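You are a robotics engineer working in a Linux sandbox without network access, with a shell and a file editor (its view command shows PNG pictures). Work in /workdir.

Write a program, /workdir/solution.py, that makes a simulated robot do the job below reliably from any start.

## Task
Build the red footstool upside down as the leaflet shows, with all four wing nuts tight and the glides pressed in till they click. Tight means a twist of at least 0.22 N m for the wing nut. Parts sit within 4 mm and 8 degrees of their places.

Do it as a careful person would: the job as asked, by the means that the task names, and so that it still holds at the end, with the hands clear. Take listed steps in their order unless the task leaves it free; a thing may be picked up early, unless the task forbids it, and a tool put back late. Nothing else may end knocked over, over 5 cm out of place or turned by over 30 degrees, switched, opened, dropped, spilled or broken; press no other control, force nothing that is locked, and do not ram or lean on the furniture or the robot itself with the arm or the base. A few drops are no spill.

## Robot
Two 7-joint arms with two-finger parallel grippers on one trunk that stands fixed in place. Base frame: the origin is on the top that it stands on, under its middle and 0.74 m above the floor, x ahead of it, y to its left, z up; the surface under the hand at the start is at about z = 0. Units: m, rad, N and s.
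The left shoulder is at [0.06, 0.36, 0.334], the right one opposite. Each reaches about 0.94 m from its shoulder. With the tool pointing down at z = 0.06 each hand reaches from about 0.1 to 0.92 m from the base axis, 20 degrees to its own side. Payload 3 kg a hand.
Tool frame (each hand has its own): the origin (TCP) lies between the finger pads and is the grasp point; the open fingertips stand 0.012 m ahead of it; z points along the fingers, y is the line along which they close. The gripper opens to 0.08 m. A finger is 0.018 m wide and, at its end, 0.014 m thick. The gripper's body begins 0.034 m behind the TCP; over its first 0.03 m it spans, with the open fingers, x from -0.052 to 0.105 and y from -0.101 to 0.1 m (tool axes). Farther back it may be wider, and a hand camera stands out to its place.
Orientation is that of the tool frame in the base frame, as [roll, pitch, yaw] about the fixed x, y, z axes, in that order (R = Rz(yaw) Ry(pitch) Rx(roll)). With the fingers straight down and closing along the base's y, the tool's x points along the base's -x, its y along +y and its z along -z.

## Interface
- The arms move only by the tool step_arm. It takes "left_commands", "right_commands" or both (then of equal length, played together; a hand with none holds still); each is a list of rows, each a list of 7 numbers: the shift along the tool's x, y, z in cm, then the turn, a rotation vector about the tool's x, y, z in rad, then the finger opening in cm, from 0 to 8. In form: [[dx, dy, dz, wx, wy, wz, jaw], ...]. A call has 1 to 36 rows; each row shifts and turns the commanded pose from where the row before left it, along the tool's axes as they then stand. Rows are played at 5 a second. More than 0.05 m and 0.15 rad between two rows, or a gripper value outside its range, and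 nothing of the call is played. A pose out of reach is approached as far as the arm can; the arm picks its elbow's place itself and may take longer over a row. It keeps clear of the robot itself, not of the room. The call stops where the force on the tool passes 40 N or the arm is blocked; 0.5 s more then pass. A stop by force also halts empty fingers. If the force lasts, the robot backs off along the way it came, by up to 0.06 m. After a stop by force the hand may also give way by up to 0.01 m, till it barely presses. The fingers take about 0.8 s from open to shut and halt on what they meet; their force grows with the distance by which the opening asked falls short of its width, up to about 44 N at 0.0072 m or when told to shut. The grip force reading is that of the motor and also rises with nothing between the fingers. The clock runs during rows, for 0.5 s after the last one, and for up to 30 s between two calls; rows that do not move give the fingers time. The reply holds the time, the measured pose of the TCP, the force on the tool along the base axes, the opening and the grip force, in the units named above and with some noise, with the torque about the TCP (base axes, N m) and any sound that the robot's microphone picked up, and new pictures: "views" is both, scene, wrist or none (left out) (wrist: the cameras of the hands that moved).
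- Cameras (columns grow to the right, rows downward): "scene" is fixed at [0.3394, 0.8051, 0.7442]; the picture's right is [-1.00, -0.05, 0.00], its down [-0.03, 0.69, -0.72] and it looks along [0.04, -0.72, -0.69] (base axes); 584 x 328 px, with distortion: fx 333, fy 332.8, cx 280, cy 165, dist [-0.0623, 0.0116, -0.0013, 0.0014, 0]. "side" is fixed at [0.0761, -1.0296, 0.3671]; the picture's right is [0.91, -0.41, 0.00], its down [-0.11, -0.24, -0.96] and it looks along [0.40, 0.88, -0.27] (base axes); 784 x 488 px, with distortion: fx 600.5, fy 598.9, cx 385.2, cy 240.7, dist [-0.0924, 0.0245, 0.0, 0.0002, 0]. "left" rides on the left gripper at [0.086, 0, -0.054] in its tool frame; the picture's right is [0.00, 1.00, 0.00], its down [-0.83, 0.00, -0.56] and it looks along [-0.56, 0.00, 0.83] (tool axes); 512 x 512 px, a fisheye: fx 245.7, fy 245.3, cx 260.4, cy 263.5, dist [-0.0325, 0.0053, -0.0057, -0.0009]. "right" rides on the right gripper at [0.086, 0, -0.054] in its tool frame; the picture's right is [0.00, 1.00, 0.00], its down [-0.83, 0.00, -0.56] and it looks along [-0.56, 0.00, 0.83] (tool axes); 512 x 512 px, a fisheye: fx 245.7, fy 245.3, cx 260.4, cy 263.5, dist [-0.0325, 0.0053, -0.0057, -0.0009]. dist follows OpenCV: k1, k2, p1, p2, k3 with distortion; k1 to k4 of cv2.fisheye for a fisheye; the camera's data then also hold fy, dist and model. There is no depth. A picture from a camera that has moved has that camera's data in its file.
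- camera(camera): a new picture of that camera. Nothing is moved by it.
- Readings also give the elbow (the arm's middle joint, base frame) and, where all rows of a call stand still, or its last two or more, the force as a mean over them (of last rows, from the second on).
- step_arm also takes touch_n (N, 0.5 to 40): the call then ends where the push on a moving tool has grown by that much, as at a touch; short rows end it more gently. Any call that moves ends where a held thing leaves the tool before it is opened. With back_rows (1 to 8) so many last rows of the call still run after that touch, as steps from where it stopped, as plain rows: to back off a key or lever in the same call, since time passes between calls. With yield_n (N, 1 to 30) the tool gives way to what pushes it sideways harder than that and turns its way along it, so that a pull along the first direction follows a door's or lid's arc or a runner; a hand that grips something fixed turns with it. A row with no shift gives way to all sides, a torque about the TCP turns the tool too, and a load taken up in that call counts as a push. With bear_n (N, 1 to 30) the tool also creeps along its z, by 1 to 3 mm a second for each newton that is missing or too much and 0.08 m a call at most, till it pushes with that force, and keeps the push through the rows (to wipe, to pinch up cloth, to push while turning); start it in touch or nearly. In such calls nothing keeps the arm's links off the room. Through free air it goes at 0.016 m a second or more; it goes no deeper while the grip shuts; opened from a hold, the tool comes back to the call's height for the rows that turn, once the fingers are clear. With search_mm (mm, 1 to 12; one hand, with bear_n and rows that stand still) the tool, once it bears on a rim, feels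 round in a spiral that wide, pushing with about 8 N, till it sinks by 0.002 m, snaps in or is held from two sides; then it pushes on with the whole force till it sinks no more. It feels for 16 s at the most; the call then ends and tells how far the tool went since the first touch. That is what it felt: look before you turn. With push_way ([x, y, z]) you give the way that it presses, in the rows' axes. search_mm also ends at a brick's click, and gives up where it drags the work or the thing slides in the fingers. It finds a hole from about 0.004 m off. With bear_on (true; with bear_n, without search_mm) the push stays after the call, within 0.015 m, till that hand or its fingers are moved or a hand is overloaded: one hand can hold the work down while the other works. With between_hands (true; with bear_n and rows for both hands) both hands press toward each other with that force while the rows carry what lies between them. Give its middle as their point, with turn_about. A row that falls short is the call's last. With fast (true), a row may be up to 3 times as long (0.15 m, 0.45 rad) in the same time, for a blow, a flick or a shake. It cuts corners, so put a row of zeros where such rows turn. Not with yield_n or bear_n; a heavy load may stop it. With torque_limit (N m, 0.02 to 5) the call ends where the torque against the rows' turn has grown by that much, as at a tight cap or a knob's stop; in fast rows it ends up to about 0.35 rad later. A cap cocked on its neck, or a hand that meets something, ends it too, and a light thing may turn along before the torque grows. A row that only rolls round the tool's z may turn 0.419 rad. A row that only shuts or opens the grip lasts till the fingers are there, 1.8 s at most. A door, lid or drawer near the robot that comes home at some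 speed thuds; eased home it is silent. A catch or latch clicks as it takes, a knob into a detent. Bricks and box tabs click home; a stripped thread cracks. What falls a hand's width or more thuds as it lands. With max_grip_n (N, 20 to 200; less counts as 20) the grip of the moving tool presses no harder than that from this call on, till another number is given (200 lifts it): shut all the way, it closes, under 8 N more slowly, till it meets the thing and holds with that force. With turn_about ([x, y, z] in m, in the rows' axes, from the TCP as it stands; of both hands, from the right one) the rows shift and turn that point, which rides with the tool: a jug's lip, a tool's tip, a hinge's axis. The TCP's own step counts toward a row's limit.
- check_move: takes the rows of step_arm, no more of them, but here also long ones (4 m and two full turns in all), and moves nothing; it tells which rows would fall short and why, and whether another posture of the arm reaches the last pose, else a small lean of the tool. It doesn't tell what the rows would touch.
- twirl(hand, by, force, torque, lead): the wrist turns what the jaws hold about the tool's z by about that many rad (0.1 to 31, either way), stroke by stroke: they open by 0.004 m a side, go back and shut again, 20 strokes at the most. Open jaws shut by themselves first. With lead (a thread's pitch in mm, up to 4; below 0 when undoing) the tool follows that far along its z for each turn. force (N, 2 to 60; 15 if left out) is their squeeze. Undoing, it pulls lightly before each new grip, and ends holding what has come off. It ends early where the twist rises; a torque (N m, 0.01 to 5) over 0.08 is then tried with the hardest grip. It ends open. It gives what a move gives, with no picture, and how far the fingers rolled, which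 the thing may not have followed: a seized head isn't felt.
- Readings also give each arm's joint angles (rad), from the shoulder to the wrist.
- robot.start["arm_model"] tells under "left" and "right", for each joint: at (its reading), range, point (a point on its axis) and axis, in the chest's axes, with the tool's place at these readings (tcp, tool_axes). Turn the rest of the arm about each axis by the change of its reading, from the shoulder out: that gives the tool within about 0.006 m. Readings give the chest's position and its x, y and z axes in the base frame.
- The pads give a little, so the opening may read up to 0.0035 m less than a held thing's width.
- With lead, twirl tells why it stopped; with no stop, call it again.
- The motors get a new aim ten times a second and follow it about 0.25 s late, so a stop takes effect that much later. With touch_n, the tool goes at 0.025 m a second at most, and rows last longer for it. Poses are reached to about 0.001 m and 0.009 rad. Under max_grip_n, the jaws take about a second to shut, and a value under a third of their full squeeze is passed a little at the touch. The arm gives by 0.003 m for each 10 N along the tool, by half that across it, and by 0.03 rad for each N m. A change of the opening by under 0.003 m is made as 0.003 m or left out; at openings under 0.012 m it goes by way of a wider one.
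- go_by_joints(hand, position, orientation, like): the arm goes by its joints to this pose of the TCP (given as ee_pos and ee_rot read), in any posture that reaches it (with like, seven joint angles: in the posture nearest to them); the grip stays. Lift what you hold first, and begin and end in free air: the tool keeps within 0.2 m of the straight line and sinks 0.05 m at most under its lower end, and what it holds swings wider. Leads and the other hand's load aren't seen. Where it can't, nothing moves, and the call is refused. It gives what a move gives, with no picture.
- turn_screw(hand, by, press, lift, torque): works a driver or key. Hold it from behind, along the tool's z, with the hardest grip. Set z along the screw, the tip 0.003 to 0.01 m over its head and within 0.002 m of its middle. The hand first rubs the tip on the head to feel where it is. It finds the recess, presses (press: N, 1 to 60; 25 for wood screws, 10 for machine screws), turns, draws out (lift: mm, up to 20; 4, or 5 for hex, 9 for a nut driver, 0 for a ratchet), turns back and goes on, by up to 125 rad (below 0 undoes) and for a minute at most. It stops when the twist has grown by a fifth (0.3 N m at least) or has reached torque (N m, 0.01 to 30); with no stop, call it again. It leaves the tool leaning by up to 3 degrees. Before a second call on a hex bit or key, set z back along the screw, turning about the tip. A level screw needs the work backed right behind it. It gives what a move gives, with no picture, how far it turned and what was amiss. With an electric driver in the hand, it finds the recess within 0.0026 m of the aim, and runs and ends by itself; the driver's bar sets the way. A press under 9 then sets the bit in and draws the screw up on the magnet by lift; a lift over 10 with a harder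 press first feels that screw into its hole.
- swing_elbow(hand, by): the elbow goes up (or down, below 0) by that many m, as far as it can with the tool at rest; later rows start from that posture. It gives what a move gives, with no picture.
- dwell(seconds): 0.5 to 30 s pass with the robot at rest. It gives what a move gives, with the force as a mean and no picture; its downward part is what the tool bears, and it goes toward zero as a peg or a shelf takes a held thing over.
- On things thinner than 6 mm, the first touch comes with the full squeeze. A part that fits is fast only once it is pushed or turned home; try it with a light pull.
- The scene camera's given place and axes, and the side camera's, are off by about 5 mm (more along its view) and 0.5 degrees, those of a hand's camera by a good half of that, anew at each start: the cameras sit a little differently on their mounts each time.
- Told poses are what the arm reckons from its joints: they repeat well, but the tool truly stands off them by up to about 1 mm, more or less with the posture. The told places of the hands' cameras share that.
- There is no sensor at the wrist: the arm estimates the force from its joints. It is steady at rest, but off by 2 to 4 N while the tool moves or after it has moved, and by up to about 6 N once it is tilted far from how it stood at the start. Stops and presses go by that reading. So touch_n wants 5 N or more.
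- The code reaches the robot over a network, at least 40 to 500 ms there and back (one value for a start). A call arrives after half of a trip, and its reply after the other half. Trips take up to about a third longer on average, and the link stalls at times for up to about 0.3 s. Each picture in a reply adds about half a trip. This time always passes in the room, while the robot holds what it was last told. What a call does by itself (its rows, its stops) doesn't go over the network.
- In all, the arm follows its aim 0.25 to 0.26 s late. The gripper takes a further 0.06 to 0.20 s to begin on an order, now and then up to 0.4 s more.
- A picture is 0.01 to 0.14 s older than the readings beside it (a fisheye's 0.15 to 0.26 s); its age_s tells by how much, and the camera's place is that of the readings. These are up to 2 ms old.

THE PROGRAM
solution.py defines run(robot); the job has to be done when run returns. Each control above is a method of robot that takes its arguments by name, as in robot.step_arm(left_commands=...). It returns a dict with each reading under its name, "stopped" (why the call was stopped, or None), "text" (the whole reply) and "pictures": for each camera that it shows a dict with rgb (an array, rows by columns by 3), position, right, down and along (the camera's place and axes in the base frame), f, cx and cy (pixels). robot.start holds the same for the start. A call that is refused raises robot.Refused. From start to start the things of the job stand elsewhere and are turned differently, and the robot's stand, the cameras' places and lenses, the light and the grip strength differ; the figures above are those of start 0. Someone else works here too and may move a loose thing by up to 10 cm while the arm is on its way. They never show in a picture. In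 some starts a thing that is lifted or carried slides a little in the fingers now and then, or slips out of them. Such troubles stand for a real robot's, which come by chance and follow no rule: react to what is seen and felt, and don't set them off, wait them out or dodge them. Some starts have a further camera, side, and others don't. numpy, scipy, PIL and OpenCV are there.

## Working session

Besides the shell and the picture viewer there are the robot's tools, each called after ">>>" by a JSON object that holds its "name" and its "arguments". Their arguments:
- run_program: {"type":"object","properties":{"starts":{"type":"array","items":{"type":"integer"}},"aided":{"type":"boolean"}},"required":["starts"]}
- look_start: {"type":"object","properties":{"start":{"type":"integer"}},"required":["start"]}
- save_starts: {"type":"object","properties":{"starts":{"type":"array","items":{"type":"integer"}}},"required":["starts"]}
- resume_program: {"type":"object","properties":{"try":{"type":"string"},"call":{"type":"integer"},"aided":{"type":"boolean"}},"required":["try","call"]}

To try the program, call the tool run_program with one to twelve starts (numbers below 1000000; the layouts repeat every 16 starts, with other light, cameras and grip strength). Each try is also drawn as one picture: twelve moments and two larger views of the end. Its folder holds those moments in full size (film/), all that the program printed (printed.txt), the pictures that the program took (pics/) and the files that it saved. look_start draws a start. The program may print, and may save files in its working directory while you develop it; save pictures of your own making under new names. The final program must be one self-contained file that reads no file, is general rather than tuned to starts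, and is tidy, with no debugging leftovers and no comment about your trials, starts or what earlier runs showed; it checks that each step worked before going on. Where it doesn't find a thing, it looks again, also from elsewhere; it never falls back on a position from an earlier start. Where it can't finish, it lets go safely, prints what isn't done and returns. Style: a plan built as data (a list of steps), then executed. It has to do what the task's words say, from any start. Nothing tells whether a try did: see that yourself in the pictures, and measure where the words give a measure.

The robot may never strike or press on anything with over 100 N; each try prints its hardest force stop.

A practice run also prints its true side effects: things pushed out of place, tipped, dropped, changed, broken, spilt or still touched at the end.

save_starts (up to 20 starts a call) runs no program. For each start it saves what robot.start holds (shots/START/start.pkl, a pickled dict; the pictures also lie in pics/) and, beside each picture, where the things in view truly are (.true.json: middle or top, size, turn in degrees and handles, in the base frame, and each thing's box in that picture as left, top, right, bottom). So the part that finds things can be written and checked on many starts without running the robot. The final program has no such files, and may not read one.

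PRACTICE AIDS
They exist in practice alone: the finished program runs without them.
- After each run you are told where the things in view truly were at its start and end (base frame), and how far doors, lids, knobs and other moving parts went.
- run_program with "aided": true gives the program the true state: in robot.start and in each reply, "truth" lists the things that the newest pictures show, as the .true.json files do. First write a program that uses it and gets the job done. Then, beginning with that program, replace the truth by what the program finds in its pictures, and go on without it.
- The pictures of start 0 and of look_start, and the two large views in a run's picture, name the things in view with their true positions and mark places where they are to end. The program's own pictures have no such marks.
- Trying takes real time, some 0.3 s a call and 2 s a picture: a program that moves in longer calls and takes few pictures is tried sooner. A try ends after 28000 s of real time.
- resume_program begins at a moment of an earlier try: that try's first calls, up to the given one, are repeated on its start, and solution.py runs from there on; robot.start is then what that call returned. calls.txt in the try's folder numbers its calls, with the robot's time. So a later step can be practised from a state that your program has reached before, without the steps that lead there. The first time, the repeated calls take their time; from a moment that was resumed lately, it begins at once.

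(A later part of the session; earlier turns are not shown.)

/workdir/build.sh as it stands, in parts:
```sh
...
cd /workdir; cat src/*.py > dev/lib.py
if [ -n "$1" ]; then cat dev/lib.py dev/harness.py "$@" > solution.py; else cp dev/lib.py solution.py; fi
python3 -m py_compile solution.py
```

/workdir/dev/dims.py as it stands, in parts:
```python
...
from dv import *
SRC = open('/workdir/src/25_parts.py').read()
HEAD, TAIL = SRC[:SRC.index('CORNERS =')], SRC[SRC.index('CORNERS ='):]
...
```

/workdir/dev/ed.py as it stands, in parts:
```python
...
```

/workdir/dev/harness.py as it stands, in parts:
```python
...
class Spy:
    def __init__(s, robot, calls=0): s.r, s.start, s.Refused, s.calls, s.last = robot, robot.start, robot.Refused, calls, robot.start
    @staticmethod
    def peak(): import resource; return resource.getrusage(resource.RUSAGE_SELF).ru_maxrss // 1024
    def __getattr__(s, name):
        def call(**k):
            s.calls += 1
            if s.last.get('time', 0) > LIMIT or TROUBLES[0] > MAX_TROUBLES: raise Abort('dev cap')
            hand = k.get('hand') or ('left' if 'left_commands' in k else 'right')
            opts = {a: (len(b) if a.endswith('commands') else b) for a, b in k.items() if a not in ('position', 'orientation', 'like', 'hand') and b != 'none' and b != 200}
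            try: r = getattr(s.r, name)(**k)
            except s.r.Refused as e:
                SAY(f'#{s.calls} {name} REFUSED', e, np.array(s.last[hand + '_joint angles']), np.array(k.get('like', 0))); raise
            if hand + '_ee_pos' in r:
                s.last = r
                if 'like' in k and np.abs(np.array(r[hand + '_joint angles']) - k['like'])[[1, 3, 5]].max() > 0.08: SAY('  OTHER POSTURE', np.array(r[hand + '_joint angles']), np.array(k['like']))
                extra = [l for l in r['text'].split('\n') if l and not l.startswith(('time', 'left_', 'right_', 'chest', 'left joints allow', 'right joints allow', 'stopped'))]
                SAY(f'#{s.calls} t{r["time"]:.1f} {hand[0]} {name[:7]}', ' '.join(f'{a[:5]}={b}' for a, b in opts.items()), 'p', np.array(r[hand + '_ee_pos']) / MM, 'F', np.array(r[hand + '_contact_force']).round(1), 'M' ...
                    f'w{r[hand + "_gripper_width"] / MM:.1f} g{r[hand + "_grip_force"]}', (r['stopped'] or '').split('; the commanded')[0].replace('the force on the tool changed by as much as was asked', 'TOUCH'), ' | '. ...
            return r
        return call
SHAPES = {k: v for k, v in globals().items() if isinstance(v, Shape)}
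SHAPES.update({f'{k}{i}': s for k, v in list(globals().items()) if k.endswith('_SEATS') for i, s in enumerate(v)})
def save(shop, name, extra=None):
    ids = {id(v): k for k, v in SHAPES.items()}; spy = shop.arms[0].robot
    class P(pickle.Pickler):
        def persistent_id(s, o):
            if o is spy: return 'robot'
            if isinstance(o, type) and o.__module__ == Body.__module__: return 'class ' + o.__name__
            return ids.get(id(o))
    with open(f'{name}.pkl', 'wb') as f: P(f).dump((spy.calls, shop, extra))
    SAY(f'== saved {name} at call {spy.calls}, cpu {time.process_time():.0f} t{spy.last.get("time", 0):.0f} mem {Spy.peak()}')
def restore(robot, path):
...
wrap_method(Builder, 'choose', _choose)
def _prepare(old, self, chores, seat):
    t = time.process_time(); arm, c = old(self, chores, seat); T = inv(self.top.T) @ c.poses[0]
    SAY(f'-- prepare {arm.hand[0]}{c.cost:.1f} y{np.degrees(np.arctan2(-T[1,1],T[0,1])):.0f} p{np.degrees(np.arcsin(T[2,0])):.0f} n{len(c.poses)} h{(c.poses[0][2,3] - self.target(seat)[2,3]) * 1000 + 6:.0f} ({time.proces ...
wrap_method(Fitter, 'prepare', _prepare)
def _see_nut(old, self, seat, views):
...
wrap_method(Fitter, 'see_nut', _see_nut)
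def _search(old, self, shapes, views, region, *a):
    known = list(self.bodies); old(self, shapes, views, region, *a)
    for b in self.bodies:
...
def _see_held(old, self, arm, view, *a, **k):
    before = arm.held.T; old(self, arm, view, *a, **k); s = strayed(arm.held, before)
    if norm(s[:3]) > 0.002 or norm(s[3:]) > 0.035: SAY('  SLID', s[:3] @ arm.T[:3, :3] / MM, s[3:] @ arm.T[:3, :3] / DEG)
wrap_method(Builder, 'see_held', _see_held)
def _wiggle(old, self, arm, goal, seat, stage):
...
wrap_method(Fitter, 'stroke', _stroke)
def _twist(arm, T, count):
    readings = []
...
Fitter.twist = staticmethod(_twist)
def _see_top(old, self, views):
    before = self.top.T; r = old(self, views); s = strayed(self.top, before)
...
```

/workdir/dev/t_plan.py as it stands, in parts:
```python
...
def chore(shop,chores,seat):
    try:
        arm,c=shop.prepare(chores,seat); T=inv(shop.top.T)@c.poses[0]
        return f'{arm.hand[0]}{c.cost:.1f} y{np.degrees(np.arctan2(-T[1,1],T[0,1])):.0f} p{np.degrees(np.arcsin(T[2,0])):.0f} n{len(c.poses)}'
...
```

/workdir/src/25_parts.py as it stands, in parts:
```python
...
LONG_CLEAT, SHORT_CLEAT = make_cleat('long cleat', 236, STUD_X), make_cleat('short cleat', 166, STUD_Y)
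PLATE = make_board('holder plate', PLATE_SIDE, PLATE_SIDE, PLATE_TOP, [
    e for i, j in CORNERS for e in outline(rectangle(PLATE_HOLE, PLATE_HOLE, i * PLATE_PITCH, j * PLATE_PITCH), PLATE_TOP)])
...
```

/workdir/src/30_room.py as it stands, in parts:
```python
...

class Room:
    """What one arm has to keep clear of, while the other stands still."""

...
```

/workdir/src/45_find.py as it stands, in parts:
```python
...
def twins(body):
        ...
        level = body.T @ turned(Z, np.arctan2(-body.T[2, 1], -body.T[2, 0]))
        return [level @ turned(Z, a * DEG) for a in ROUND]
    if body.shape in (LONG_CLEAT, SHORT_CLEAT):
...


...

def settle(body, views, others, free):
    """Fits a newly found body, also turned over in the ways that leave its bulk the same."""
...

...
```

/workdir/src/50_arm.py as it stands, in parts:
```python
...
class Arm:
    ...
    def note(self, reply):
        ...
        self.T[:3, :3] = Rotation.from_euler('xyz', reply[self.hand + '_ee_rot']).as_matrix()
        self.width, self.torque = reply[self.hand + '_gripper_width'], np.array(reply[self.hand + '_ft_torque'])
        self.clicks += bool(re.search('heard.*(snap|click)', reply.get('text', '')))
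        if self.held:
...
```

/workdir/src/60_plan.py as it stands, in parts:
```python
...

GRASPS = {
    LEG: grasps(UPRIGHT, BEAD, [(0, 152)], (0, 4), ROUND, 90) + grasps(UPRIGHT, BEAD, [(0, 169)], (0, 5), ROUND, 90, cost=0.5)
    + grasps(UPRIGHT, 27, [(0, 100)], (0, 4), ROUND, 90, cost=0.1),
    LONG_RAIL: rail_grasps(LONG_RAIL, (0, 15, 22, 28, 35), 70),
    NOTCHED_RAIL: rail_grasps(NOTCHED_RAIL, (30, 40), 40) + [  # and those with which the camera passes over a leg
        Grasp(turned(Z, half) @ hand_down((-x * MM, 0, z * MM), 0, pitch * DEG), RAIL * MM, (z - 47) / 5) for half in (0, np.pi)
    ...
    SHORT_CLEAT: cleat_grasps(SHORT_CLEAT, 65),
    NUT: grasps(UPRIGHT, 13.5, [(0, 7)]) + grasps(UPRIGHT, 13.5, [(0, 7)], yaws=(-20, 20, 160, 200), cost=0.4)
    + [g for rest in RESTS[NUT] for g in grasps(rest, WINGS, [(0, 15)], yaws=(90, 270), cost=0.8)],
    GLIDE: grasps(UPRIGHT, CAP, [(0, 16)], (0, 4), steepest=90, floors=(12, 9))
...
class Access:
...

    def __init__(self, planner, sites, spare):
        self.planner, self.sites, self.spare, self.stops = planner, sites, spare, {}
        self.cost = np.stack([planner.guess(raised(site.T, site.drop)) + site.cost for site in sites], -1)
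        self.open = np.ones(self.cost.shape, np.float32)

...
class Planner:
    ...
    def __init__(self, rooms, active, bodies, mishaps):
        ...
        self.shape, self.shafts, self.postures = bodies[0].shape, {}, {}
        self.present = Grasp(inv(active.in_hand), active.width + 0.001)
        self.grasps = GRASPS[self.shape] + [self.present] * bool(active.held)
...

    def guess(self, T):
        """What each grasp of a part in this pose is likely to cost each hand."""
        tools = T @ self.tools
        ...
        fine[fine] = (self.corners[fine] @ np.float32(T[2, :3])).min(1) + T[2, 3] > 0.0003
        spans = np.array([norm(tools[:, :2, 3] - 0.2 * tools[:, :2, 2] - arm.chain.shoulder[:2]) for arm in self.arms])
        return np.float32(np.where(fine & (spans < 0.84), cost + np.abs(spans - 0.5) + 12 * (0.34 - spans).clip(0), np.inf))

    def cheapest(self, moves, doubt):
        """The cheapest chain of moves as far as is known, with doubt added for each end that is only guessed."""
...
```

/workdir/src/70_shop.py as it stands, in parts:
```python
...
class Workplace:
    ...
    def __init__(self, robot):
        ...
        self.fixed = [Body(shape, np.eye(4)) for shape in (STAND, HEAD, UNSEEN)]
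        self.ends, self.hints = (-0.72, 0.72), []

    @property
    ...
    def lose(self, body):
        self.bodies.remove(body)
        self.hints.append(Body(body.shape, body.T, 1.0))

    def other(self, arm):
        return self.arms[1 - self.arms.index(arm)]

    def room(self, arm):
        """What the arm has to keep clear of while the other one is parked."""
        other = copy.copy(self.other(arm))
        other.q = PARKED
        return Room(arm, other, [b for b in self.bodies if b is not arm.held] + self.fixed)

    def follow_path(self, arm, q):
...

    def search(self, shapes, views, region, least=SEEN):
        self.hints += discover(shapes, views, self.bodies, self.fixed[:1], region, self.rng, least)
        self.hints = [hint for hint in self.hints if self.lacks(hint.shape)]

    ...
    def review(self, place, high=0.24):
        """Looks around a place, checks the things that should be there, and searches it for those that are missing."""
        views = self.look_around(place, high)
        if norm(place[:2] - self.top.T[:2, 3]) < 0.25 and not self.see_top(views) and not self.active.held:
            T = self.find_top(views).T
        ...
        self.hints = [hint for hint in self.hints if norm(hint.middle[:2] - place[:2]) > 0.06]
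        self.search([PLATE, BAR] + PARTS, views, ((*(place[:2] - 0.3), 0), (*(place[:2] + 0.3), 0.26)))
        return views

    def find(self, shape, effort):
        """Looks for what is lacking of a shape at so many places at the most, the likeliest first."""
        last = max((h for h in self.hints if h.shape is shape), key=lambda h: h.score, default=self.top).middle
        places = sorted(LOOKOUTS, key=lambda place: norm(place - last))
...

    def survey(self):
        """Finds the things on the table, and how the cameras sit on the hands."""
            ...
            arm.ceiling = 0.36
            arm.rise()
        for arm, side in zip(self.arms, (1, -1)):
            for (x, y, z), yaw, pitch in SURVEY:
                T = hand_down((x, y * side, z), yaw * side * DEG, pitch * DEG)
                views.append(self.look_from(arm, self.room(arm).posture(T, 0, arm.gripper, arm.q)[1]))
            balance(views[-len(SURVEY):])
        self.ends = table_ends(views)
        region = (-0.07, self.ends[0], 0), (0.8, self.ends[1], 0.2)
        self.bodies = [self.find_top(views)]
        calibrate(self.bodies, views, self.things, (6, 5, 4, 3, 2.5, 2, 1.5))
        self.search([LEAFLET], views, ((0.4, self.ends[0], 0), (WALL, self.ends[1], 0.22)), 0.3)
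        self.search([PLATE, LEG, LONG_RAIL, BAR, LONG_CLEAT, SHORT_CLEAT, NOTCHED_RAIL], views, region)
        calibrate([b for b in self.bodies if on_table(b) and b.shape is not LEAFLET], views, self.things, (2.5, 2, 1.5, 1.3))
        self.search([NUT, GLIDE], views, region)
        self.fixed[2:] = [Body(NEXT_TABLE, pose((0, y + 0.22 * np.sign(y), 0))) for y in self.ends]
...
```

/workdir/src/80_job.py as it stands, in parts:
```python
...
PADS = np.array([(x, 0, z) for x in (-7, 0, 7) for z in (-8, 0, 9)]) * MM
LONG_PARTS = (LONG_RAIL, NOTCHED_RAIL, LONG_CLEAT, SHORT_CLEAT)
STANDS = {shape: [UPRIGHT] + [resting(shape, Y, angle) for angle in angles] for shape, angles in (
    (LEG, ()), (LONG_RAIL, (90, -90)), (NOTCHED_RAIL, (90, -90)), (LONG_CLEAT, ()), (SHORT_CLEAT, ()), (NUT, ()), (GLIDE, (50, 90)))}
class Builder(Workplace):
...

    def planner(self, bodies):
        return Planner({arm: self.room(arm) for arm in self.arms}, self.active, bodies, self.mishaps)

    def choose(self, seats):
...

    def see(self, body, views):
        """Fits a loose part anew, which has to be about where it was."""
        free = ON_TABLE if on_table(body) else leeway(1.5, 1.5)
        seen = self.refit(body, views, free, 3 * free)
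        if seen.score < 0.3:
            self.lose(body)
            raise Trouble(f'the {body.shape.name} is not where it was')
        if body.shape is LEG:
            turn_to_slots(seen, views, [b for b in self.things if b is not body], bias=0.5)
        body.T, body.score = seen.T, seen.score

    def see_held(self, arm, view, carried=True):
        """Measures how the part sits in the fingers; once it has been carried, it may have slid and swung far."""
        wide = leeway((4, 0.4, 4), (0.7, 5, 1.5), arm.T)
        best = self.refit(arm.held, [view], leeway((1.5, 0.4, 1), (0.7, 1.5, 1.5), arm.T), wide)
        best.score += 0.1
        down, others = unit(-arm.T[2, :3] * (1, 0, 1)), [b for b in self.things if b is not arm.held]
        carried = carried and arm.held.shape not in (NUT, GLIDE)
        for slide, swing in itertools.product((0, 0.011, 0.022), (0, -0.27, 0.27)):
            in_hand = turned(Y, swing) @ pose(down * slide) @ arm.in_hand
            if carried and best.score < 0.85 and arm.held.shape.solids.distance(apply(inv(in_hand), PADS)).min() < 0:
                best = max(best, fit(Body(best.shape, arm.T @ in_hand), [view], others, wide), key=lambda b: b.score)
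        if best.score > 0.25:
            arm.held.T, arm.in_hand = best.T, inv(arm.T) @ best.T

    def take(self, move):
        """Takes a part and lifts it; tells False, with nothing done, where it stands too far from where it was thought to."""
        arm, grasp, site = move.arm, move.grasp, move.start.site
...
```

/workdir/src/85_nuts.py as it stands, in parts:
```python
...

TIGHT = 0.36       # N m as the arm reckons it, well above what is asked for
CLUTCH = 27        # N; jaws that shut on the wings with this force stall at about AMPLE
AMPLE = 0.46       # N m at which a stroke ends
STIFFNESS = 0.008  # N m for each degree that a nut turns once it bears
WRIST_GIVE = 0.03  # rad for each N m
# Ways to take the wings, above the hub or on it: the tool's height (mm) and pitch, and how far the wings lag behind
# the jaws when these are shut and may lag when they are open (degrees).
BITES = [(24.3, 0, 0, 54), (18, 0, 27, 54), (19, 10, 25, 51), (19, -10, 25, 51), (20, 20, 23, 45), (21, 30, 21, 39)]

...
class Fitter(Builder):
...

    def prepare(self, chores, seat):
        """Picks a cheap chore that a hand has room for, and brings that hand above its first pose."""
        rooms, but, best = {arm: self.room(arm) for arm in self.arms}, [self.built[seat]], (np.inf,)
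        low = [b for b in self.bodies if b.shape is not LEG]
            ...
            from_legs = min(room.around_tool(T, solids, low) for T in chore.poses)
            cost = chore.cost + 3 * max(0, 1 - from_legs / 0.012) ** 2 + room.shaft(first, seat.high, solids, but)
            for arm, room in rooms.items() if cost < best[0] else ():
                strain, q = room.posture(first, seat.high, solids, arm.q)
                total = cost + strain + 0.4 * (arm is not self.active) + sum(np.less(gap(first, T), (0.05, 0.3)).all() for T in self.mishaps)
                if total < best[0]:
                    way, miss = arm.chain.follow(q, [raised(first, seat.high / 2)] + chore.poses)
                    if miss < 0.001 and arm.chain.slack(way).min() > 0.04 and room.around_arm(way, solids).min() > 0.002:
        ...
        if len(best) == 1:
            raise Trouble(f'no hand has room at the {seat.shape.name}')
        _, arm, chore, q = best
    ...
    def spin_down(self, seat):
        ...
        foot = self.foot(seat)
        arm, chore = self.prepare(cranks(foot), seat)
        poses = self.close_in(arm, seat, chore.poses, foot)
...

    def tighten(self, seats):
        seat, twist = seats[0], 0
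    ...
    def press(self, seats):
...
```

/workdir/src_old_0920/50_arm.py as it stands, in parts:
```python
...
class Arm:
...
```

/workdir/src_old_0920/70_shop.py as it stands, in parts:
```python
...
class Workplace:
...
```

```bash
cd /workdir/dev && cat > /tmp/e1.py <<'EOF'
from ed import *
# ---- nuts
sub('src/50_arm.py', "        self.width, self.torque = reply[self.hand + '_gripper_width'], np.array(reply[self.hand + '_ft_torque'])\n",
"        self.force, self.torque = np.array(reply[self.hand + '_contact_force']), np.array(reply[self.hand + '_ft_torque'])\n        self.width = reply[self.hand + '_gripper_width']\n")
sub('src/85_nuts.py', "TIGHT = 0.36 ", "TIGHT = 0.37 ")
sub('src/85_nuts.py', "AMPLE = 0.46 ", "AMPLE = 0.48 ")
sub('src/85_nuts.py', "WRIST_GIVE = 0.03  # rad for each N m\n", "")
sub('src/85_nuts.py', "BITES = [(24.3, 0, 0, 54)", "BITES = [(25, 0, 0, 54)")
span('src/85_nuts.py', "    @staticmethod\n    def twist", "    def tighten", '''    @staticmethod
    def twist(arm, T, count):
        """The torque about the upright at this pose, as the mean of so many readings."""
        return np.mean([arm.play([T] * 3)[arm.hand + '_ft_torque'][2] for _ in range(count)])

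    def stroke(self, seat, before):
        """Turns a wing nut on by its wings, till it is tight or there is no more room; gives the twist that it took."""
        foot = self.foot(seat)
        arm, chore = self.prepare(strokes(foot, yaw_of(self.built[seat].T), before), self.built[seat], seat.high)
        poses = self.close_in(arm, seat, chore.poses, foot)
        wings = yaw_of(self.built[seat].T)
        arm.feel(poses[0])
        idle, force, twists = self.twist(arm, poses[0], 2), arm.force, [0]
        arm.fingers(0, CLUTCH)
        for T in poses[:1] + [between(A, B, s) for A, B in zip(poses, poses[1:]) for s in (1 / 3, 2 / 3, 1)]:
            twists.append(self.twist(arm, T, 1) - idle)
            if np.mean(twists[-2:]) > AMPLE or norm((arm.force - force)[:2]) > 9:
                break
            if (0.0055 if T[2, 3] > foot[2] + 0.023 else 0.016) < arm.width < 0.022 and twists[-1] > 0.2:  # the jaws stall
                arm.play([T] * 3, max_grip_n=CLUTCH * np.clip(AMPLE / twists[-1], 1, 1.5))
                break
        loaded = self.twist(arm, T, 4)
        arm.fingers(chore.opening)
        twist = loaded - self.twist(arm, T, 4)
        self.draw_back(arm, seat)
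        if wrap(wings - yaw_of(self.built[seat].T) - 60 * DEG, np.pi) < -57 * DEG:
            self.mishaps.append(poses[0])
        return twist

''')
sub('src/50_arm.py', "        self.force, self.torque = np.array(reply[self.hand + '_contact_force']), np.array(reply[self.hand + '_ft_torque'])\n        self.width = reply[self.hand + '_gripper_width']\n",
"        self.width, self.force = reply[self.hand + '_gripper_width'], np.array(reply[self.hand + '_contact_force'])\n")
sub('src/85_nuts.py', "self.prepare(cranks(foot), seat)", "self.prepare(cranks(foot), self.built[seat], seat.high)")
sub('src/85_nuts.py', "self.prepare(presses(head), seat)", "self.prepare(presses(head), self.built[seat], seat.high)")
sub('src/85_nuts.py', "def prepare(self, chores, seat):", "def prepare(self, chores, body, high):")
sub('src/85_nuts.py', "[self.built[seat]], (np.inf,)", "[body], (np.inf,)")
sub('src/85_nuts.py', "room.shaft(first, seat.high,", "room.shaft(first, high,")
sub('src/85_nuts.py', "room.posture(first, seat.high,", "room.posture(first, high,")
sub('src/85_nuts.py', "raised(first, seat.high / 2)", "raised(first, high / 2)")
sub('src/85_nuts.py', "no hand has room at the {seat.shape.name}", "no hand has room at the {body.shape.name}")
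span('dev/harness.py', "def _prepare", "wrap_method(Fitter, 'prepare'", '''def _prepare(old, self, chores, body, high):
    t = time.process_time(); arm, c = old(self, chores, body, high); T = inv(self.top.T) @ c.poses[0]
    SAY(f'-- prepare {arm.hand[0]}{c.cost:.1f} y{np.degrees(np.arctan2(-T[1,1],T[0,1])):.0f} p{np.degrees(np.arcsin(T[2,0])):.0f} n{len(c.poses)} z{c.poses[0][2,3] * 1000:.0f} ({time.process_time() - t:.1f}s)'); return arm, c
''')
span('dev/harness.py', "def _twist", "def _see_top", '''def _twist(arm, T, count, old=Fitter.twist):
    r = old(arm, T, count); SAY('  twist', count, f'[{r:.2f} {norm(arm.force[:2]) / 100:.2f}] w{arm.width / MM:.1f}'); return r
Fitter.twist = staticmethod(_twist)
''')
sub('dev/t_plan.py', "shop.prepare(chores,seat)", "shop.prepare(chores,shop.built[seat],seat.high)")

# ---- perception
sub('src/45_find.py', "def settle(", '''def slid(body, views, others, free):
    """The body; or, where a long part matches poorly there and well farther along its length, that one."""
    if body.shape not in LONG_PARTS or body.score > 0.65:
        return body
    trials = [fit(Body(body.shape, body.T @ at(x)), views, others, free) for x in (-100, -75, -50, -25, 25, 50, 75, 100)]
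    return max([body] + trials, key=lambda b: max(b.score + 0.15, 0.5) if b is body else b.score)


def settle(''')
sub('src/80_job.py', "LONG_PARTS = (LONG_RAIL, NOTCHED_RAIL, LONG_CLEAT, SHORT_CLEAT)\n", "")
sub('src/25_parts.py', "PLATE = make_board(", "LONG_PARTS = (LONG_RAIL, NOTCHED_RAIL, LONG_CLEAT, SHORT_CLEAT)\nPLATE = make_board(")
span('src/80_job.py', "    def see(self", "    def take(", '''    def see(self, body, views):
        """Fits a loose part anew, which has to be about where it was."""
        free, others = ON_TABLE if on_table(body) else leeway(1.5, 1.5), [b for b in self.things if b is not body]
        seen = slid(self.refit(body, views, free, 3 * free), views, others, 3 * free)
        if seen.score < (0.5 if body.shape in (LONG_RAIL, LONG_CLEAT, SHORT_CLEAT) else 0.3):
            self.lose(body)
            raise Trouble(f'the {body.shape.name} is not where it was')
        if body.shape is LEG:
            turn_to_slots(seen, views, others, bias=0.5)
        body.T, body.score = seen.T, seen.score

    def see_held(self, arm, view, carried=True):
        """Measures how the part sits in the fingers, where it may have slid and swung far if it was carried; tells how surely."""
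        wide, shape = leeway((4, 0.4, 4), (0.7, 5, 1.5), arm.T), arm.held.shape
        best = self.refit(arm.held, [view], leeway((1.5, 0.4, 1), (0.7, 1.5, 1.5), arm.T), wide)
        down, others = unit(-arm.T[2, :3] * (1, 0, 1)), [b for b in self.things if b is not arm.held]
        best = slid(best, [view], others, wide) if carried else best
        best.score += 0.1
        for slide, swing in itertools.product((0, 0.011, 0.022), (0, -0.27, 0.27)) if carried and shape.colour == 'wood' else ():
            in_hand = turned(Y, swing) @ pose(down * slide) @ arm.in_hand
            if best.score < 0.85 and shape.solids.distance(apply(inv(in_hand), PADS)).min() < 0:
                best = max(best, fit(Body(shape, arm.T @ in_hand), [view], others, wide), key=lambda b: b.score)
        if best.score > 0.25:
            arm.held.T, arm.in_hand = best.T, inv(arm.T) @ best.T
        return best.score

''')
sub('src/80_job.py', '''        arm.rise()
        self.see_held(arm, self.look(arm))
        return True
''', '''        arm.rise()
        if self.see_held(arm, self.look(arm)) < 0.35 and body.shape.colour == 'wood':
            arm.move(site.T @ grasp.T, 0.02, touch_n=8)
            self.leave(arm, site.T)
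            raise Trouble(f'the {body.shape.name} did not sit in the fingers as it should')
        return True
''')
sub('src/70_shop.py', "        self.ends, self.hints = (-0.72, 0.72), []\n", '''        self.ends = -0.72, 0.72
        self.hints = []   # bodies that may be where the missing things are
        self.lost = {}    # where a thing of each shape was last missed
        self.visits = []  # the places that have been searched since
''')
sub('src/70_shop.py', "        self.hints.append(Body(body.shape, body.T, 1.0))\n", "        self.hints.append(Body(body.shape, body.T, 1.0))\n        self.lost[body.shape], self.visits = body.middle, []\n")
sub('src/70_shop.py', '''    def search(self, shapes, views, region, least=SEEN):
        self.hints += discover(shapes, views, self.bodies, self.fixed[:1], region, self.rng, least)
''', '''    def search(self, shapes, views, low=(-1, -1, 0), high=(1, 1, 0.22), least=SEEN):
        """Searches the views for the missing things of these shapes, within a box on the table."""
        region = np.maximum(low, (-0.1, self.ends[0], 0)), np.minimum(high, (WALL, self.ends[1], 1))
        self.hints += discover(shapes, views, self.bodies, self.fixed[:1], region, self.rng, least)
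''')
sub('src/70_shop.py', "        self.search([PLATE, BAR] + PARTS, views, ((*(place[:2] - 0.3), 0), (*(place[:2] + 0.3), 0.26)))\n",
"        self.search([PLATE, BAR] + PARTS, views, (*(place[:2] - 0.3), 0), (*(place[:2] + 0.3), 0.26))\n")
sub('src/70_shop.py', "        views = self.look_around(place, high)\n        if norm", "        self.visits.append(place * (1, 1, 0))\n        views = self.look_around(place, high)\n        if norm")
span('src/70_shop.py', "        last = max((h for h", "    def survey", '''        last = self.lost.get(shape, self.top.middle)
        for k in range(effort):
            hint = max((h for h in self.hints if h.shape is shape and h.score > 0.3), key=lambda h: h.score, default=None)
            if not self.lacks(shape):
                return
            if hint and k % 3 < 2:
                self.hints.remove(hint)
                self.review(hint.middle, 0.24 if k == 0 else 0.16)
            else:
                self.review(min(LOOKOUTS, key=lambda place: norm(place - last) + sum(norm(place - v) < 0.1 for v in self.visits)))

''')
sub('src/70_shop.py', "        region = (-0.07, self.ends[0], 0), (0.8, self.ends[1], 0.2)\n", "")
sub('src/70_shop.py', "views, ((0.4, self.ends[0], 0), (WALL, self.ends[1], 0.22)), 0.3)", "views, (0.4, -1, 0), least=0.3)")
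sub('src/70_shop.py', "NOTCHED_RAIL], views, region)", "NOTCHED_RAIL], views)")
sub('src/70_shop.py', "self.search([NUT, GLIDE], views, region)", "self.search([NUT, GLIDE], views)")
sub('dev/harness.py', "def _search(old, self, shapes, views, region, *a):\n    known = list(self.bodies); old(self, shapes, views, region, *a)", "def _search(old, self, *a, **k):\n    known = list(self.bodies); old(self, *a, **k)")
sub('dev/harness.py', "    before = arm.held.T; old(self, arm, view, *a, **k); s = strayed(arm.held, before)\n", "    before = arm.held.T; r = old(self, arm, view, *a, **k); s = strayed(arm.held, before)\n")
sub('dev/harness.py', "s[3:] @ arm.T[:3, :3] / DEG)\nwrap_method(Builder, 'see_held'", "s[3:] @ arm.T[:3, :3] / DEG, f'score {r:.2f}')\n    return r\nwrap_method(Builder, 'see_held'")
EOF
python3 /tmp/e1.py 2>&1 || PYTHONPATH=. python3 /tmp/e1.py; cd .. && ./build.sh dev/tail.py; grep -n "torque" src/*.py; cat dev/t_detect.py | head -40; cat dev/t_why.py dev/maps.py | head -70
```

```text
Traceback (most recent call last):
  File "/tmp/e1.py", line 1, in <module>
    from ed import *
ModuleNotFoundError: No module named 'ed'
src/85_nuts.py:137:        """The torque about the upright at this pose, as the mean of so many readings."""
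src/85_nuts.py:138:        return np.mean([arm.play([T] * 3)[arm.hand + '_ft_torque'][2] for _ in range(count)])
import sys; sys.path.insert(0,'/workdir/dev')
from dv import *
class FakeRobot:
    def __init__(s,n): s.start=pickle.load(open(f'/workdir/shots/{n%16}/start.pkl','rb'))
def detect(n):
    views,lenses=survey(n); shop=Workplace(FakeRobot(n)); it=iter(views)
    shop.look_from=lambda arm,q: next(it); lib.balance=lambda v: None; Arm.rise=lambda s: None
    t=time.process_time(); shop.survey()
    return views,shop,time.process_time()-t
def report(n,bodies):
    out=[]; used=set()
    for t in truth(n):
        c=[b for b in bodies if b.shape is SH[t['name']] and norm(b.middle-t['centre'])<0.008]
        if not c: out.append(f"MISSING {t['name']} {t['centre']} {t['tilt']}"); continue
        b=c[0]; used.add(b); per={LEG:360,GLIDE:1e-6}.get(b.shape,180)*DEG
        e=wrap(yaw_of(b.T)-t['yaw']*DEG,per)/DEG; tilt=np.arccos(b.T[2,2].clip(-1,1))/DEG
        if (abs(e)>4 and t['tilt']==0) or abs(tilt-t['tilt'])>3: out.append(f"YAW {t['name']} {t['centre']} {e:.0f} tilt {tilt:.0f}/{t['tilt']}")
    for s,k in STOCK.items():
        have=[b for b in bodies if b.shape is s]
        if len(have)<k: out.append(f'lack {s.name} {k-len(have)}')
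        out+=[f'FALSE {s.name} {b.middle} {b.score:.2f}' for b in have if b not in used and s not in (NUT,GLIDE,LEAFLET,PLATE,BAR)]
    return out
if __name__=='__main__':
  for n in map(int,sys.argv[1:]):
    views,shop,ts=detect(n); bodies=shop.bodies
    print(n,f'{ts:.0f}s min',min((round(b.score,2),b.shape.name) for b in bodies),report(n,bodies),'glides',[f'{b.score:.2f}'+(f'/{np.arccos(b.T[2,2].clip(-1,1))/DEG:.0f}' if b.T[2,2]<.999 else '') for b in bodies if b.shape is GLIDE],'hints',[(h.shape.name,h.middle.round(2).tolist(),round(h.score,2)) for h in sorted(shop.hints,key=lambda h:-h.score)[:2]],flush=True)
    pickle.dump([(b.shape.name,b.T,b.score) for b in bodies],open(f'/workdir/data/found{n}.pkl','wb'))
import sys; sys.path.insert(0,'/workdir/dev')
from t_plan import *
def upto(n,shape,near):
    shop=shop_of(n)
    for step in PLAN[1:]:
        if step.action is not Fitter.set_in: continue
        sh=step.targets[0].shape; loose=shop.loose(sh)
        if sh is shape:
            body=min(loose,key=lambda b:norm(b.T[:2,3]-near)); loose=[b for b in loose if b is not body]
        for s,b in zip(step.targets,loose): b.T=shop.target(s); shop.built[s]=b
        if sh is shape: return shop,body,[s for s in step.targets if s not in shop.built]
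def why(shop,body):
    pl=shop.planner([body]); acc=pl.first
    for a,arm in enumerate(shop.arms):
        idx=np.argwhere(np.isfinite(acc.cost[a])); idx=idx[np.argsort(acc.cost[a][tuple(idx.T)])][:150]; res={}
        for g,s in idx:
            T=acc.sites[s].T@pl.grasps[g].T; room=pl.rooms[arm]; hand=hand_solids(pl.grasps[g].width+SPARE)
            if acc.work_out(a,g,s)==1: k='shaft'
            elif np.isfinite(acc.cost[a,g,s]): k='ok'
            else:
                qs=arm.chain.postures(T,48); qs=qs[arm.chain.slack(qs)>0.06]
                k='noIK' if not len(qs) else 'arm%d'%(10*round(room.around_arm(qs,hand).max()*100))
            res[k]=res.get(k,0)+1
        print('   ',arm.hand,len(idx),res)
if __name__=='__main__':
  for n,shape,near in [(1,SHORT_CLEAT,(.19,-.31)),(3,LEG,(.5,.1)),(3,SHORT_CLEAT,(.05,-.21)),(6,GLIDE,(.24,.34)),(10,SHORT_CLEAT,(.19,-.29)),(12,LEG,(.44,.25)),(12,NUT,(.18,.39)),(12,GLIDE,(.18,.27)),(15,NUT,(.14,-.25))]:
    shop,body,free=upto(n,shape,np.array(near)); print(n,shape.name,body.T[:3,3],'yaw',round(yaw_of(body.T)/DEG),'z',body.T[:3,2],'top',shop.top.T[:2,3],round(yaw_of(shop.top.T)/DEG), [(b.shape.name,round(b.shape.solids.distance(apply(inv(b.T)@body.T,body.shape.cloud)).min()*1000)) for b in shop.things if b is not body and b.shape.solids.distance(apply(inv(b.T)@body.T,body.shape.cloud)).min()<0.05])
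    why(shop,body)
import sys; sys.path.insert(0,'/workdir/dev')
from t_plan import *
def chart(shop,title='',S=340,extra=()):
    im=np.full((int(0.85*S),int(1.4*S),3),235,np.uint8)
    px=lambda p: np.int32(np.stack([(0.7-p[...,1])*S,(0.72-p[...,0])*S],-1))
    for y in (0.36,-0.36): cv2.circle(im,tuple(px(np.array([0.06,y])).tolist()),int(0.07*S),(90,90,90),-1)
    col={'red':(200,40,40),'wood':(190,140,70),'brass':(0,130,0),'white':(40,40,220),None:(90,90,90)}
    for b in shop.things:
        c=apply(b.T,b.shape.cloud); c=c[c[:,2]<0.25]
        for p in px(c): cv2.circle(im,tuple(p.tolist()),1,(150,150,150) if b.shape in (PLATE,BAR,LEAFLET) else (120,60,0) if b.shape is LEG else (220,160,0) if b.shape in (LONG_CLEAT,SHORT_CLEAT) else col[b.shape.colour],-1)
    for c,k in extra:
        for p in px(c): cv2.circle(im,tuple(p.tolist()),1,k,-1)
    cv2.putText(im,title,(3,16),0,0.6,(0,0,0)); return im
if __name__=='__main__':
    mont([chart(shop_of(int(n)),n) for n in sys.argv[1:]],'/workdir/pics/tmp.png',4)
```

```bash
cd /workdir/dev && cat > /tmp/e2.py <<'EOF'
from ed import *
sub('src/30_room.py', "class Room:\n", '''class Skyline:
    """A map of how high things stand, made a little too lean, for a quick first test of many tool poses."""
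    CORNER, CELL, SIZE = np.array([-0.4, -1.2]), 0.004, np.array([340, 600])
    BASE = Solids([rod(200, (330, 332))]).surface(CELL)[0]
    MARKS = Solids(hand_solids(0).pieces[:6]).surface(0.024)[0]  # points on the hand, without its fingers

    def __init__(self, bodies, chains):
        points = [apply(b.T, b.shape.cloud) for b in bodies] + [self.BASE + chain.shoulder * (1, 1, 0) for chain in chains]
        points, heights = np.concatenate(points), np.zeros(self.SIZE)
        points = points[points[:, 2] < 0.6]
        np.maximum.at(heights, self.cells(points), points[:, 2])
        self.heights = ndimage.grey_erosion(ndimage.grey_closing(heights, 3), 3)

    def cells(self, points):
        return tuple(np.moveaxis(((points[..., :2] - self.CORNER) / self.CELL).astype(int).clip(0, self.SIZE - 1), -1, 0))

    def clears(self, tools, fingers):
        """Which tool poses, each with the points of its fingers, stand above all things."""
        points = np.concatenate([apply(tools, self.MARKS), fingers], 1)
        return (points[..., 2] > self.heights[self.cells(points)] - 0.001).all(1)


class Room:
''')
sub('src/45_find.py', "return [level @ turned(Z, a * DEG) for a in ROUND]", "return [level @ turned(Z, a * DEG) for a in range(0, 360, 15)]")
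sub('src/60_plan.py', "GRASPS = {\n", '''def askew(*angles):
    return [half + s * a for a in angles for s in (-1, 1) for half in (0, 180)]


LYING = [resting(LEG, Y, 94.6) @ turned(Z, a * DEG) for a in (0, 90, 180, 270)]
GRASPS = {
''')
sub('src/60_plan.py', "    + grasps(UPRIGHT, 27, [(0, 100)], (0, 4), ROUND, 90, cost=0.1),\n",
"    + grasps(UPRIGHT, 27, [(0, 100)], (0, 4), ROUND, 90, cost=0.1)\n    + [g for rest in LYING for g in grasps(rest, BLOCK, [(0, 45)], (6, 18), steepest=50, cost=0.5)],\n")
sub('src/60_plan.py', "    NUT: grasps(UPRIGHT, 13.5, [(0, 7)]) + grasps(UPRIGHT, 13.5, [(0, 7)], yaws=(-20, 20, 160, 200), cost=0.4)\n",
"    NUT: grasps(UPRIGHT, 13.5, [(0, 7)]) + grasps(UPRIGHT, 13.5, [(0, 7)], yaws=askew(10, 20), cost=0.4)\n"
"    + [g for yaw, width in ((35, 17), (50, 27), (70, 34)) for g in grasps(UPRIGHT, width, [(0, 7)], yaws=askew(yaw), cost=1.5)]\n")
sub('src/60_plan.py', '''    def __init__(self, planner, sites, spare):
        self.planner, self.sites, self.spare, self.stops = planner, sites, spare, {}
        self.cost = np.stack([planner.guess(raised(site.T, site.drop)) + site.cost for site in sites], -1)
''', '''    def __init__(self, planner, sites, spare):
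        self.planner, self.sites, self.spare, self.stops = planner, sites, spare, {}
        self.cost = np.stack([planner.guess(raised(site.T, site.drop), site.body is not None) + site.cost for site in sites], -1)
''')
sub('src/60_plan.py', "        self.present = Grasp(", "        self.skyline = Skyline([b for b in rooms[active].bodies if b not in bodies], [arm.chain for arm in rooms])\n        self.present = Grasp(")
sub('src/60_plan.py', "    def guess(self, T):\n", "    def guess(self, T, among_things):\n")
sub('src/60_plan.py', "        spans = np.array([norm(tools", "        if among_things:\n            fine[fine] = self.skyline.clears(tools[fine], apply(T, self.corners[fine, -48:]))\n        spans = np.array([norm(tools")
sub('src/60_plan.py', "    def cheapest(self", '''    def ease(self):
        """What it costs at the least to take one of the parts."""
        for _ in range(400):
            costs = self.first.cost + self.costs[:, None] + 0.35 * self.first.open
            index = np.unravel_index(costs.argmin(), costs.shape)
            if costs[index] == np.inf or not self.first.open[index]:
                return costs[index]
            self.first.work_out(*index)
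        return np.inf

    def cheapest(self''')
sub('src/70_shop.py', '''    def room(self, arm):
        """What the arm has to keep clear of while the other one is parked."""
        other = copy.copy(self.other(arm))
        other.q = PARKED
        return Room(arm, other, [b for b in self.bodies if b is not arm.held] + self.fixed)
''', '''    def room(self, arm, bodies=None):
        """What the arm has to keep clear of while the other one is parked."""
        other = copy.copy(self.other(arm))
        other.q = PARKED
        return Room(arm, other, [b for b in bodies or self.bodies if b is not arm.held] + self.fixed)
''')
sub('src/80_job.py', '''    def planner(self, bodies):
        return Planner({arm: self.room(arm) for arm in self.arms}, self.active, bodies, self.mishaps)
''', '''    def planner(self, parts, bodies=None):
        return Planner({arm: self.room(arm, bodies) for arm in self.arms}, self.active, parts, self.mishaps)
''')
EOF
PYTHONPATH=. python3 /tmp/e2.py; cd .. && ./build.sh dev/tail.py; cat > dev/t_ease.py <<'EOF'
import sys; sys.path.insert(0,'/workdir/dev')
from t_plan import *
for n in map(int,sys.argv[1:]):
    shop=shop_of(n); t=time.time(); out=[]
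    stays=[b for b in shop.bodies if b.shape not in PARTS]
    virt=[Body(s.shape,shop.target(s)) for s in LEG_SEATS+LONG_RAIL_SEATS+NOTCHED_RAIL_SEATS]
    for sh in PARTS:
        for b in shop.loose(sh):
            now=shop.planner([b]).ease(); alone=shop.planner([b],stays+[b]).ease(); later=shop.planner([b],stays+virt+[b]).ease()
            if max(now,later)>4: out.append(f'{sh.name}{b.middle[:2].round(2)} {now:.1f}/{alone:.1f}/{later:.1f}')
    print(n,f'{time.time()-t:.0f}s',' | '.join(out),flush=True)
EOF
T=575 dev/both.sh t_ease.py
```

```text
0 12s 
1 8s short cleat[ 0.19 -0.31] 2.0/1.7/inf
2 9s glide[0.02 0.22] inf/1.8/1.9
3 10s leg[0.5  0.02] inf/inf/inf | short cleat[ 0.05 -0.21] inf/inf/inf | glide[ 0.17 -0.08] inf/0.5/0.6
4 13s wing nut[ 0.45 -0.03] inf/1.2/1.5
5 11s 
6 12s short cleat[ 0.22 -0.39] 4.6/4.6/4.6 | wing nut[0.16 0.3 ] inf/inf/inf
7 9s 
8 19s wing nut[0.19 0.35] inf/inf/inf
9 12s 
10 13s short cleat[ 0.19 -0.29] inf/inf/inf
11 16s wing nut[ 0.23 -0.01] inf/1.7/1.8 | glide[0.29 0.46] inf/1.2/1.2
12 12s leg[0.44 0.16] inf/inf/inf | wing nut[0.18 0.39] inf/inf/inf | glide[0.18 0.27] inf/inf/inf
13 10s 
14 9s 
15 20s wing nut[ 0.14 -0.25] inf/inf/inf | glide[0.13 0.01] 0.8/0.8/inf
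```

```bash
cd /workdir/dev && sed -i 's/tmp.png.,4)/tmp.png",3)/; s#mont(\[chart(shop_of(int(n)),n) for n in sys.argv\[1:\]\],.#mont([chart(shop_of(int(n)),n,S=440) for n in sys.argv[1:]],"#' maps.py && tail -2 maps.py && OMP_NUM_THREADS=1 python3 maps.py 3 6 8 10 12 15
```

```text
if __name__=='__main__':
    mont([chart(shop_of(int(n)),n,S=440) for n in sys.argv[1:]],"/workdir/pics/tmp.png",3)
```

View /workdir/pics/tmp.png

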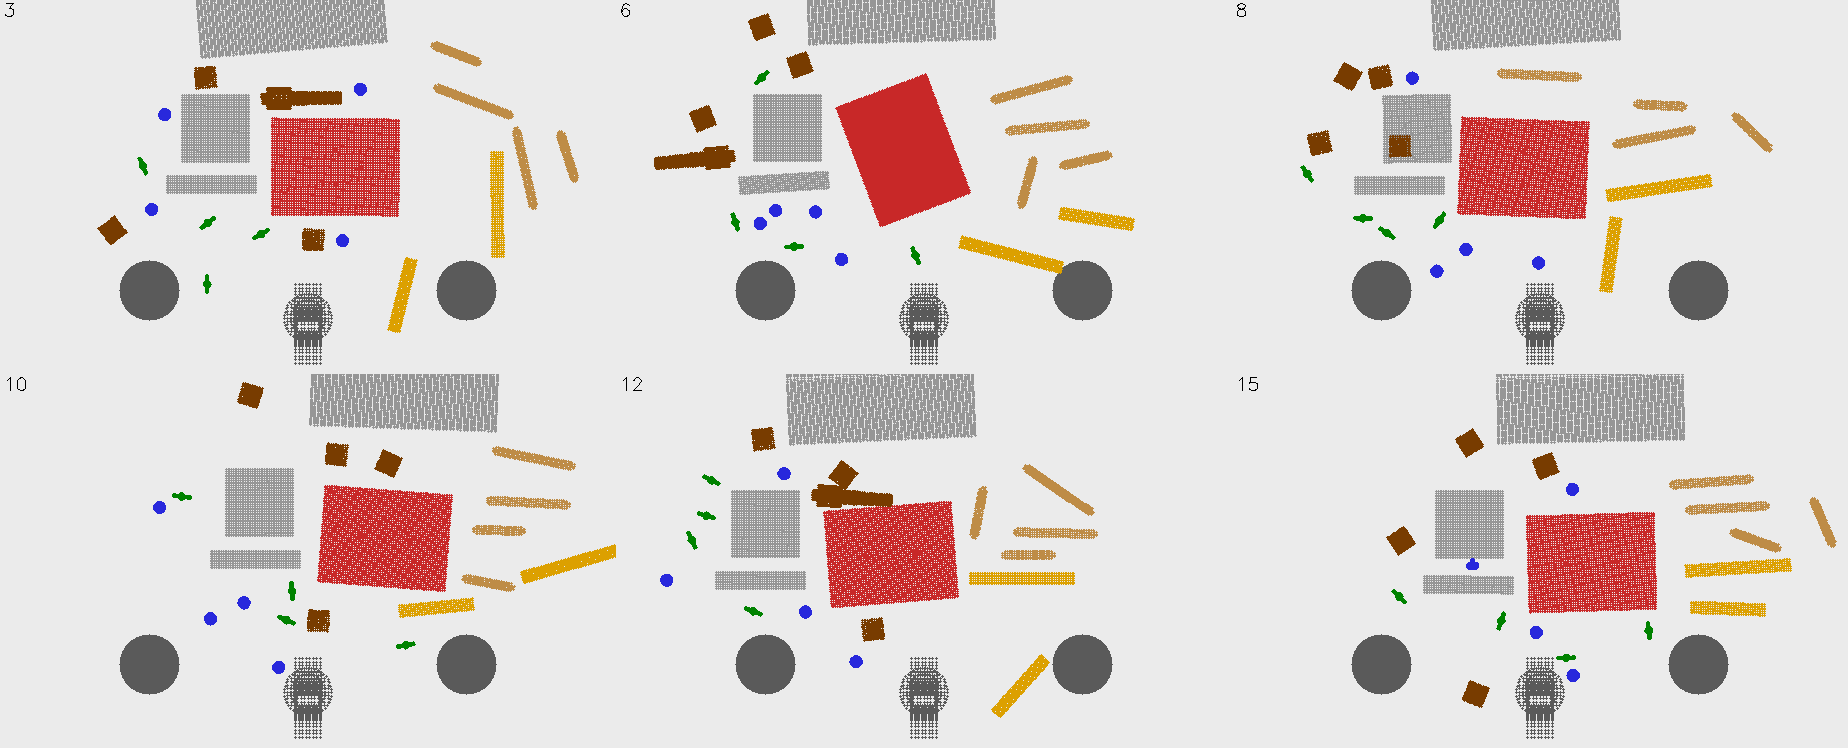

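```bash
cd /workdir/dev && cat > t_why.py <<'EOF'
import sys; sys.path.insert(0,'/workdir/dev')
from t_plan import *
def why(shop,body,bodies):
    pl=shop.planner([body],bodies); acc=pl.first
    for a,arm in enumerate(shop.arms):
        idx=np.argwhere(np.isfinite(acc.cost[a])); idx=idx[np.argsort(acc.cost[a][tuple(idx.T)])][:150]; res={}
        for g,s in idx:
            T=acc.sites[s].T@pl.grasps[g].T; room=pl.rooms[arm]; hand=hand_solids(pl.grasps[g].width+SPARE)
            if acc.work_out(a,g,s)==1: k='shaft'
            elif np.isfinite(acc.cost[a,g,s]): k='ok'
            else:
                qs=arm.chain.postures(T,48); qs=qs[arm.chain.slack(qs)>0.06]
                k='noIK' if not len(qs) else 'arm%d'%(10*round(room.around_arm(qs,hand).max()*100))
            res[k]=res.get(k,0)+1
        print('   ',arm.hand,len(idx),res)
CASES=[(3,LEG,(.5,.1)),(3,SHORT_CLEAT,(.05,-.21)),(6,NUT,(.16,.3)),(8,NUT,(.19,.35)),(10,SHORT_CLEAT,(.19,-.29)),(12,LEG,(.44,.25)),(12,NUT,(.18,.39)),(12,GLIDE,(.18,.27)),(15,NUT,(.14,-.25))]
def case(n,shape,near):
    shop=shop_of(n); body=min(shop.loose(shape),key=lambda b:norm(b.T[:2,3]-near))
    return shop,body,[b for b in shop.bodies if b.shape not in PARTS]+[body]
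if __name__=='__main__':
  for n,shape,near in CASES:
    shop,body,stays=case(n,shape,near)
    print(n,shape.name,body.T[:3,3],'yaw',round(yaw_of(body.T)/DEG),'z',body.T[:3,2], [(b.shape.name,round(b.shape.solids.distance(apply(inv(b.T)@body.T,body.shape.cloud)).min()*1000)) for b in shop.things if b is not body and b.shape.solids.distance(apply(inv(b.T)@body.T,body.shape.cloud)).min()<0.05])
    why(shop,body,stays)
EOF
OMP_NUM_THREADS=1 python3 t_why.py
```

```text
3 leg [0.495 0.104 0.027] yaw 82 z [ 0.014 -0.996 -0.084] [('top', 24), ('holder plate', 30), ('glide', 34)]
    left 0 {}
    right 0 {}
3 short cleat [ 0.049 -0.215  0.   ] yaw 166 z [0. 0. 1.] []
    left 16 {'arm-60': 4, 'arm-50': 10, 'arm-40': 2}
    right 16 {'arm-40': 2, 'arm-50': 10, 'arm-60': 4}
6 wing nut [ 0.159  0.295 -0.   ] yaw -88 z [0. 0. 1.] []
    left 0 {}
    right 0 {}
8 wing nut [ 0.19   0.348 -0.   ] yaw 56 z [0. 0. 1.] [('wing nut', 29)]
    left 12 {'arm0': 12}
    right 12 {'arm0': 8, 'noIK': 4}
10 short cleat [ 0.189 -0.292  0.   ] yaw -85 z [0. 0. 1.] [('top', 25), ('notched rail', 34)]
    left 0 {}
    right 0 {}
12 leg [0.445 0.252 0.027] yaw -4 z [-0.069 -0.995 -0.076] [('top', 2), ('holder plate', 32), ('leg', 2)]
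    left 0 {}
    right 0 {}
12 wing nut [ 0.181  0.388 -0.   ] yaw 69 z [0. 0. 1.] [('holder bar', 44)]
    left 0 {}
    right 0 {}
12 glide [0.179 0.269 0.   ] yaw -116 z [ 0. -0.  1.] [('holder bar', 42)]
    left 16 {'shaft': 8, 'arm-10': 8}
    right 8 {'arm-10': 8}
15 wing nut [ 0.137 -0.247  0.   ] yaw -173 z [ 0. -0.  1.] [('top', 31)]
    left 0 {}
    right 0 {}
```

```bash
cd /workdir && ls dev runs | tr '\n' ' '; grep -l check_move dev/*.py; head -c 2500 dev/t_self.py 2>/dev/null
```

```text
dev: all_detect.sh both.sh ck.py dims.py dv.py ed.py fake.py geo.py harness.py lg.sh lib.py lib0.py maps.py mont.py nutlog.sh probes.py t1.py t2.py t3.py t4.py t5.py t6.py t7.py t8.py t_asm.py t_balls.py t_body.py t_cover.py t_crank.py t_detect.py t_ease.py t_hover.py t_n5.py t_notch.py t_own.py t_path.py t_plan.py t_probe2.py t_seat.py t_small.py t_stand.py t_stand2.py t_start.py t_survey.py t_why.py t_x.py t_yaws.py tail.py tw.py tw.sh vv.py  runs: 002_start0 003_start0 004_start0 004_start14 004_start15 004_start4 006_start1 007_start0 007_start10 007_start11 007_start12 007_start2 007_start3 007_start4 007_start5 007_start6 007_start7 007_start8 007_start9 008_start13 008_start14 008_start15 008_start17 009_start14 010_start14 011_start14 012_start14 013_start14 014_start14 014_start2 014_start4 015_start14 016_start14 017_start14 018_start14 019_start14 020_start14 021_start14 022_start14 023_start14 024_start14 025_start14 026_start14 027_start14 028_start14 029_start14 030_start14 031_start14 031_start5 032_start16 032_start18 032_start20 032_start23 032_start30 033_start30 034_start32 034_start34 034_start36 034_start37 034_start39 034_start41 034_start45 dev/t7.py
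```

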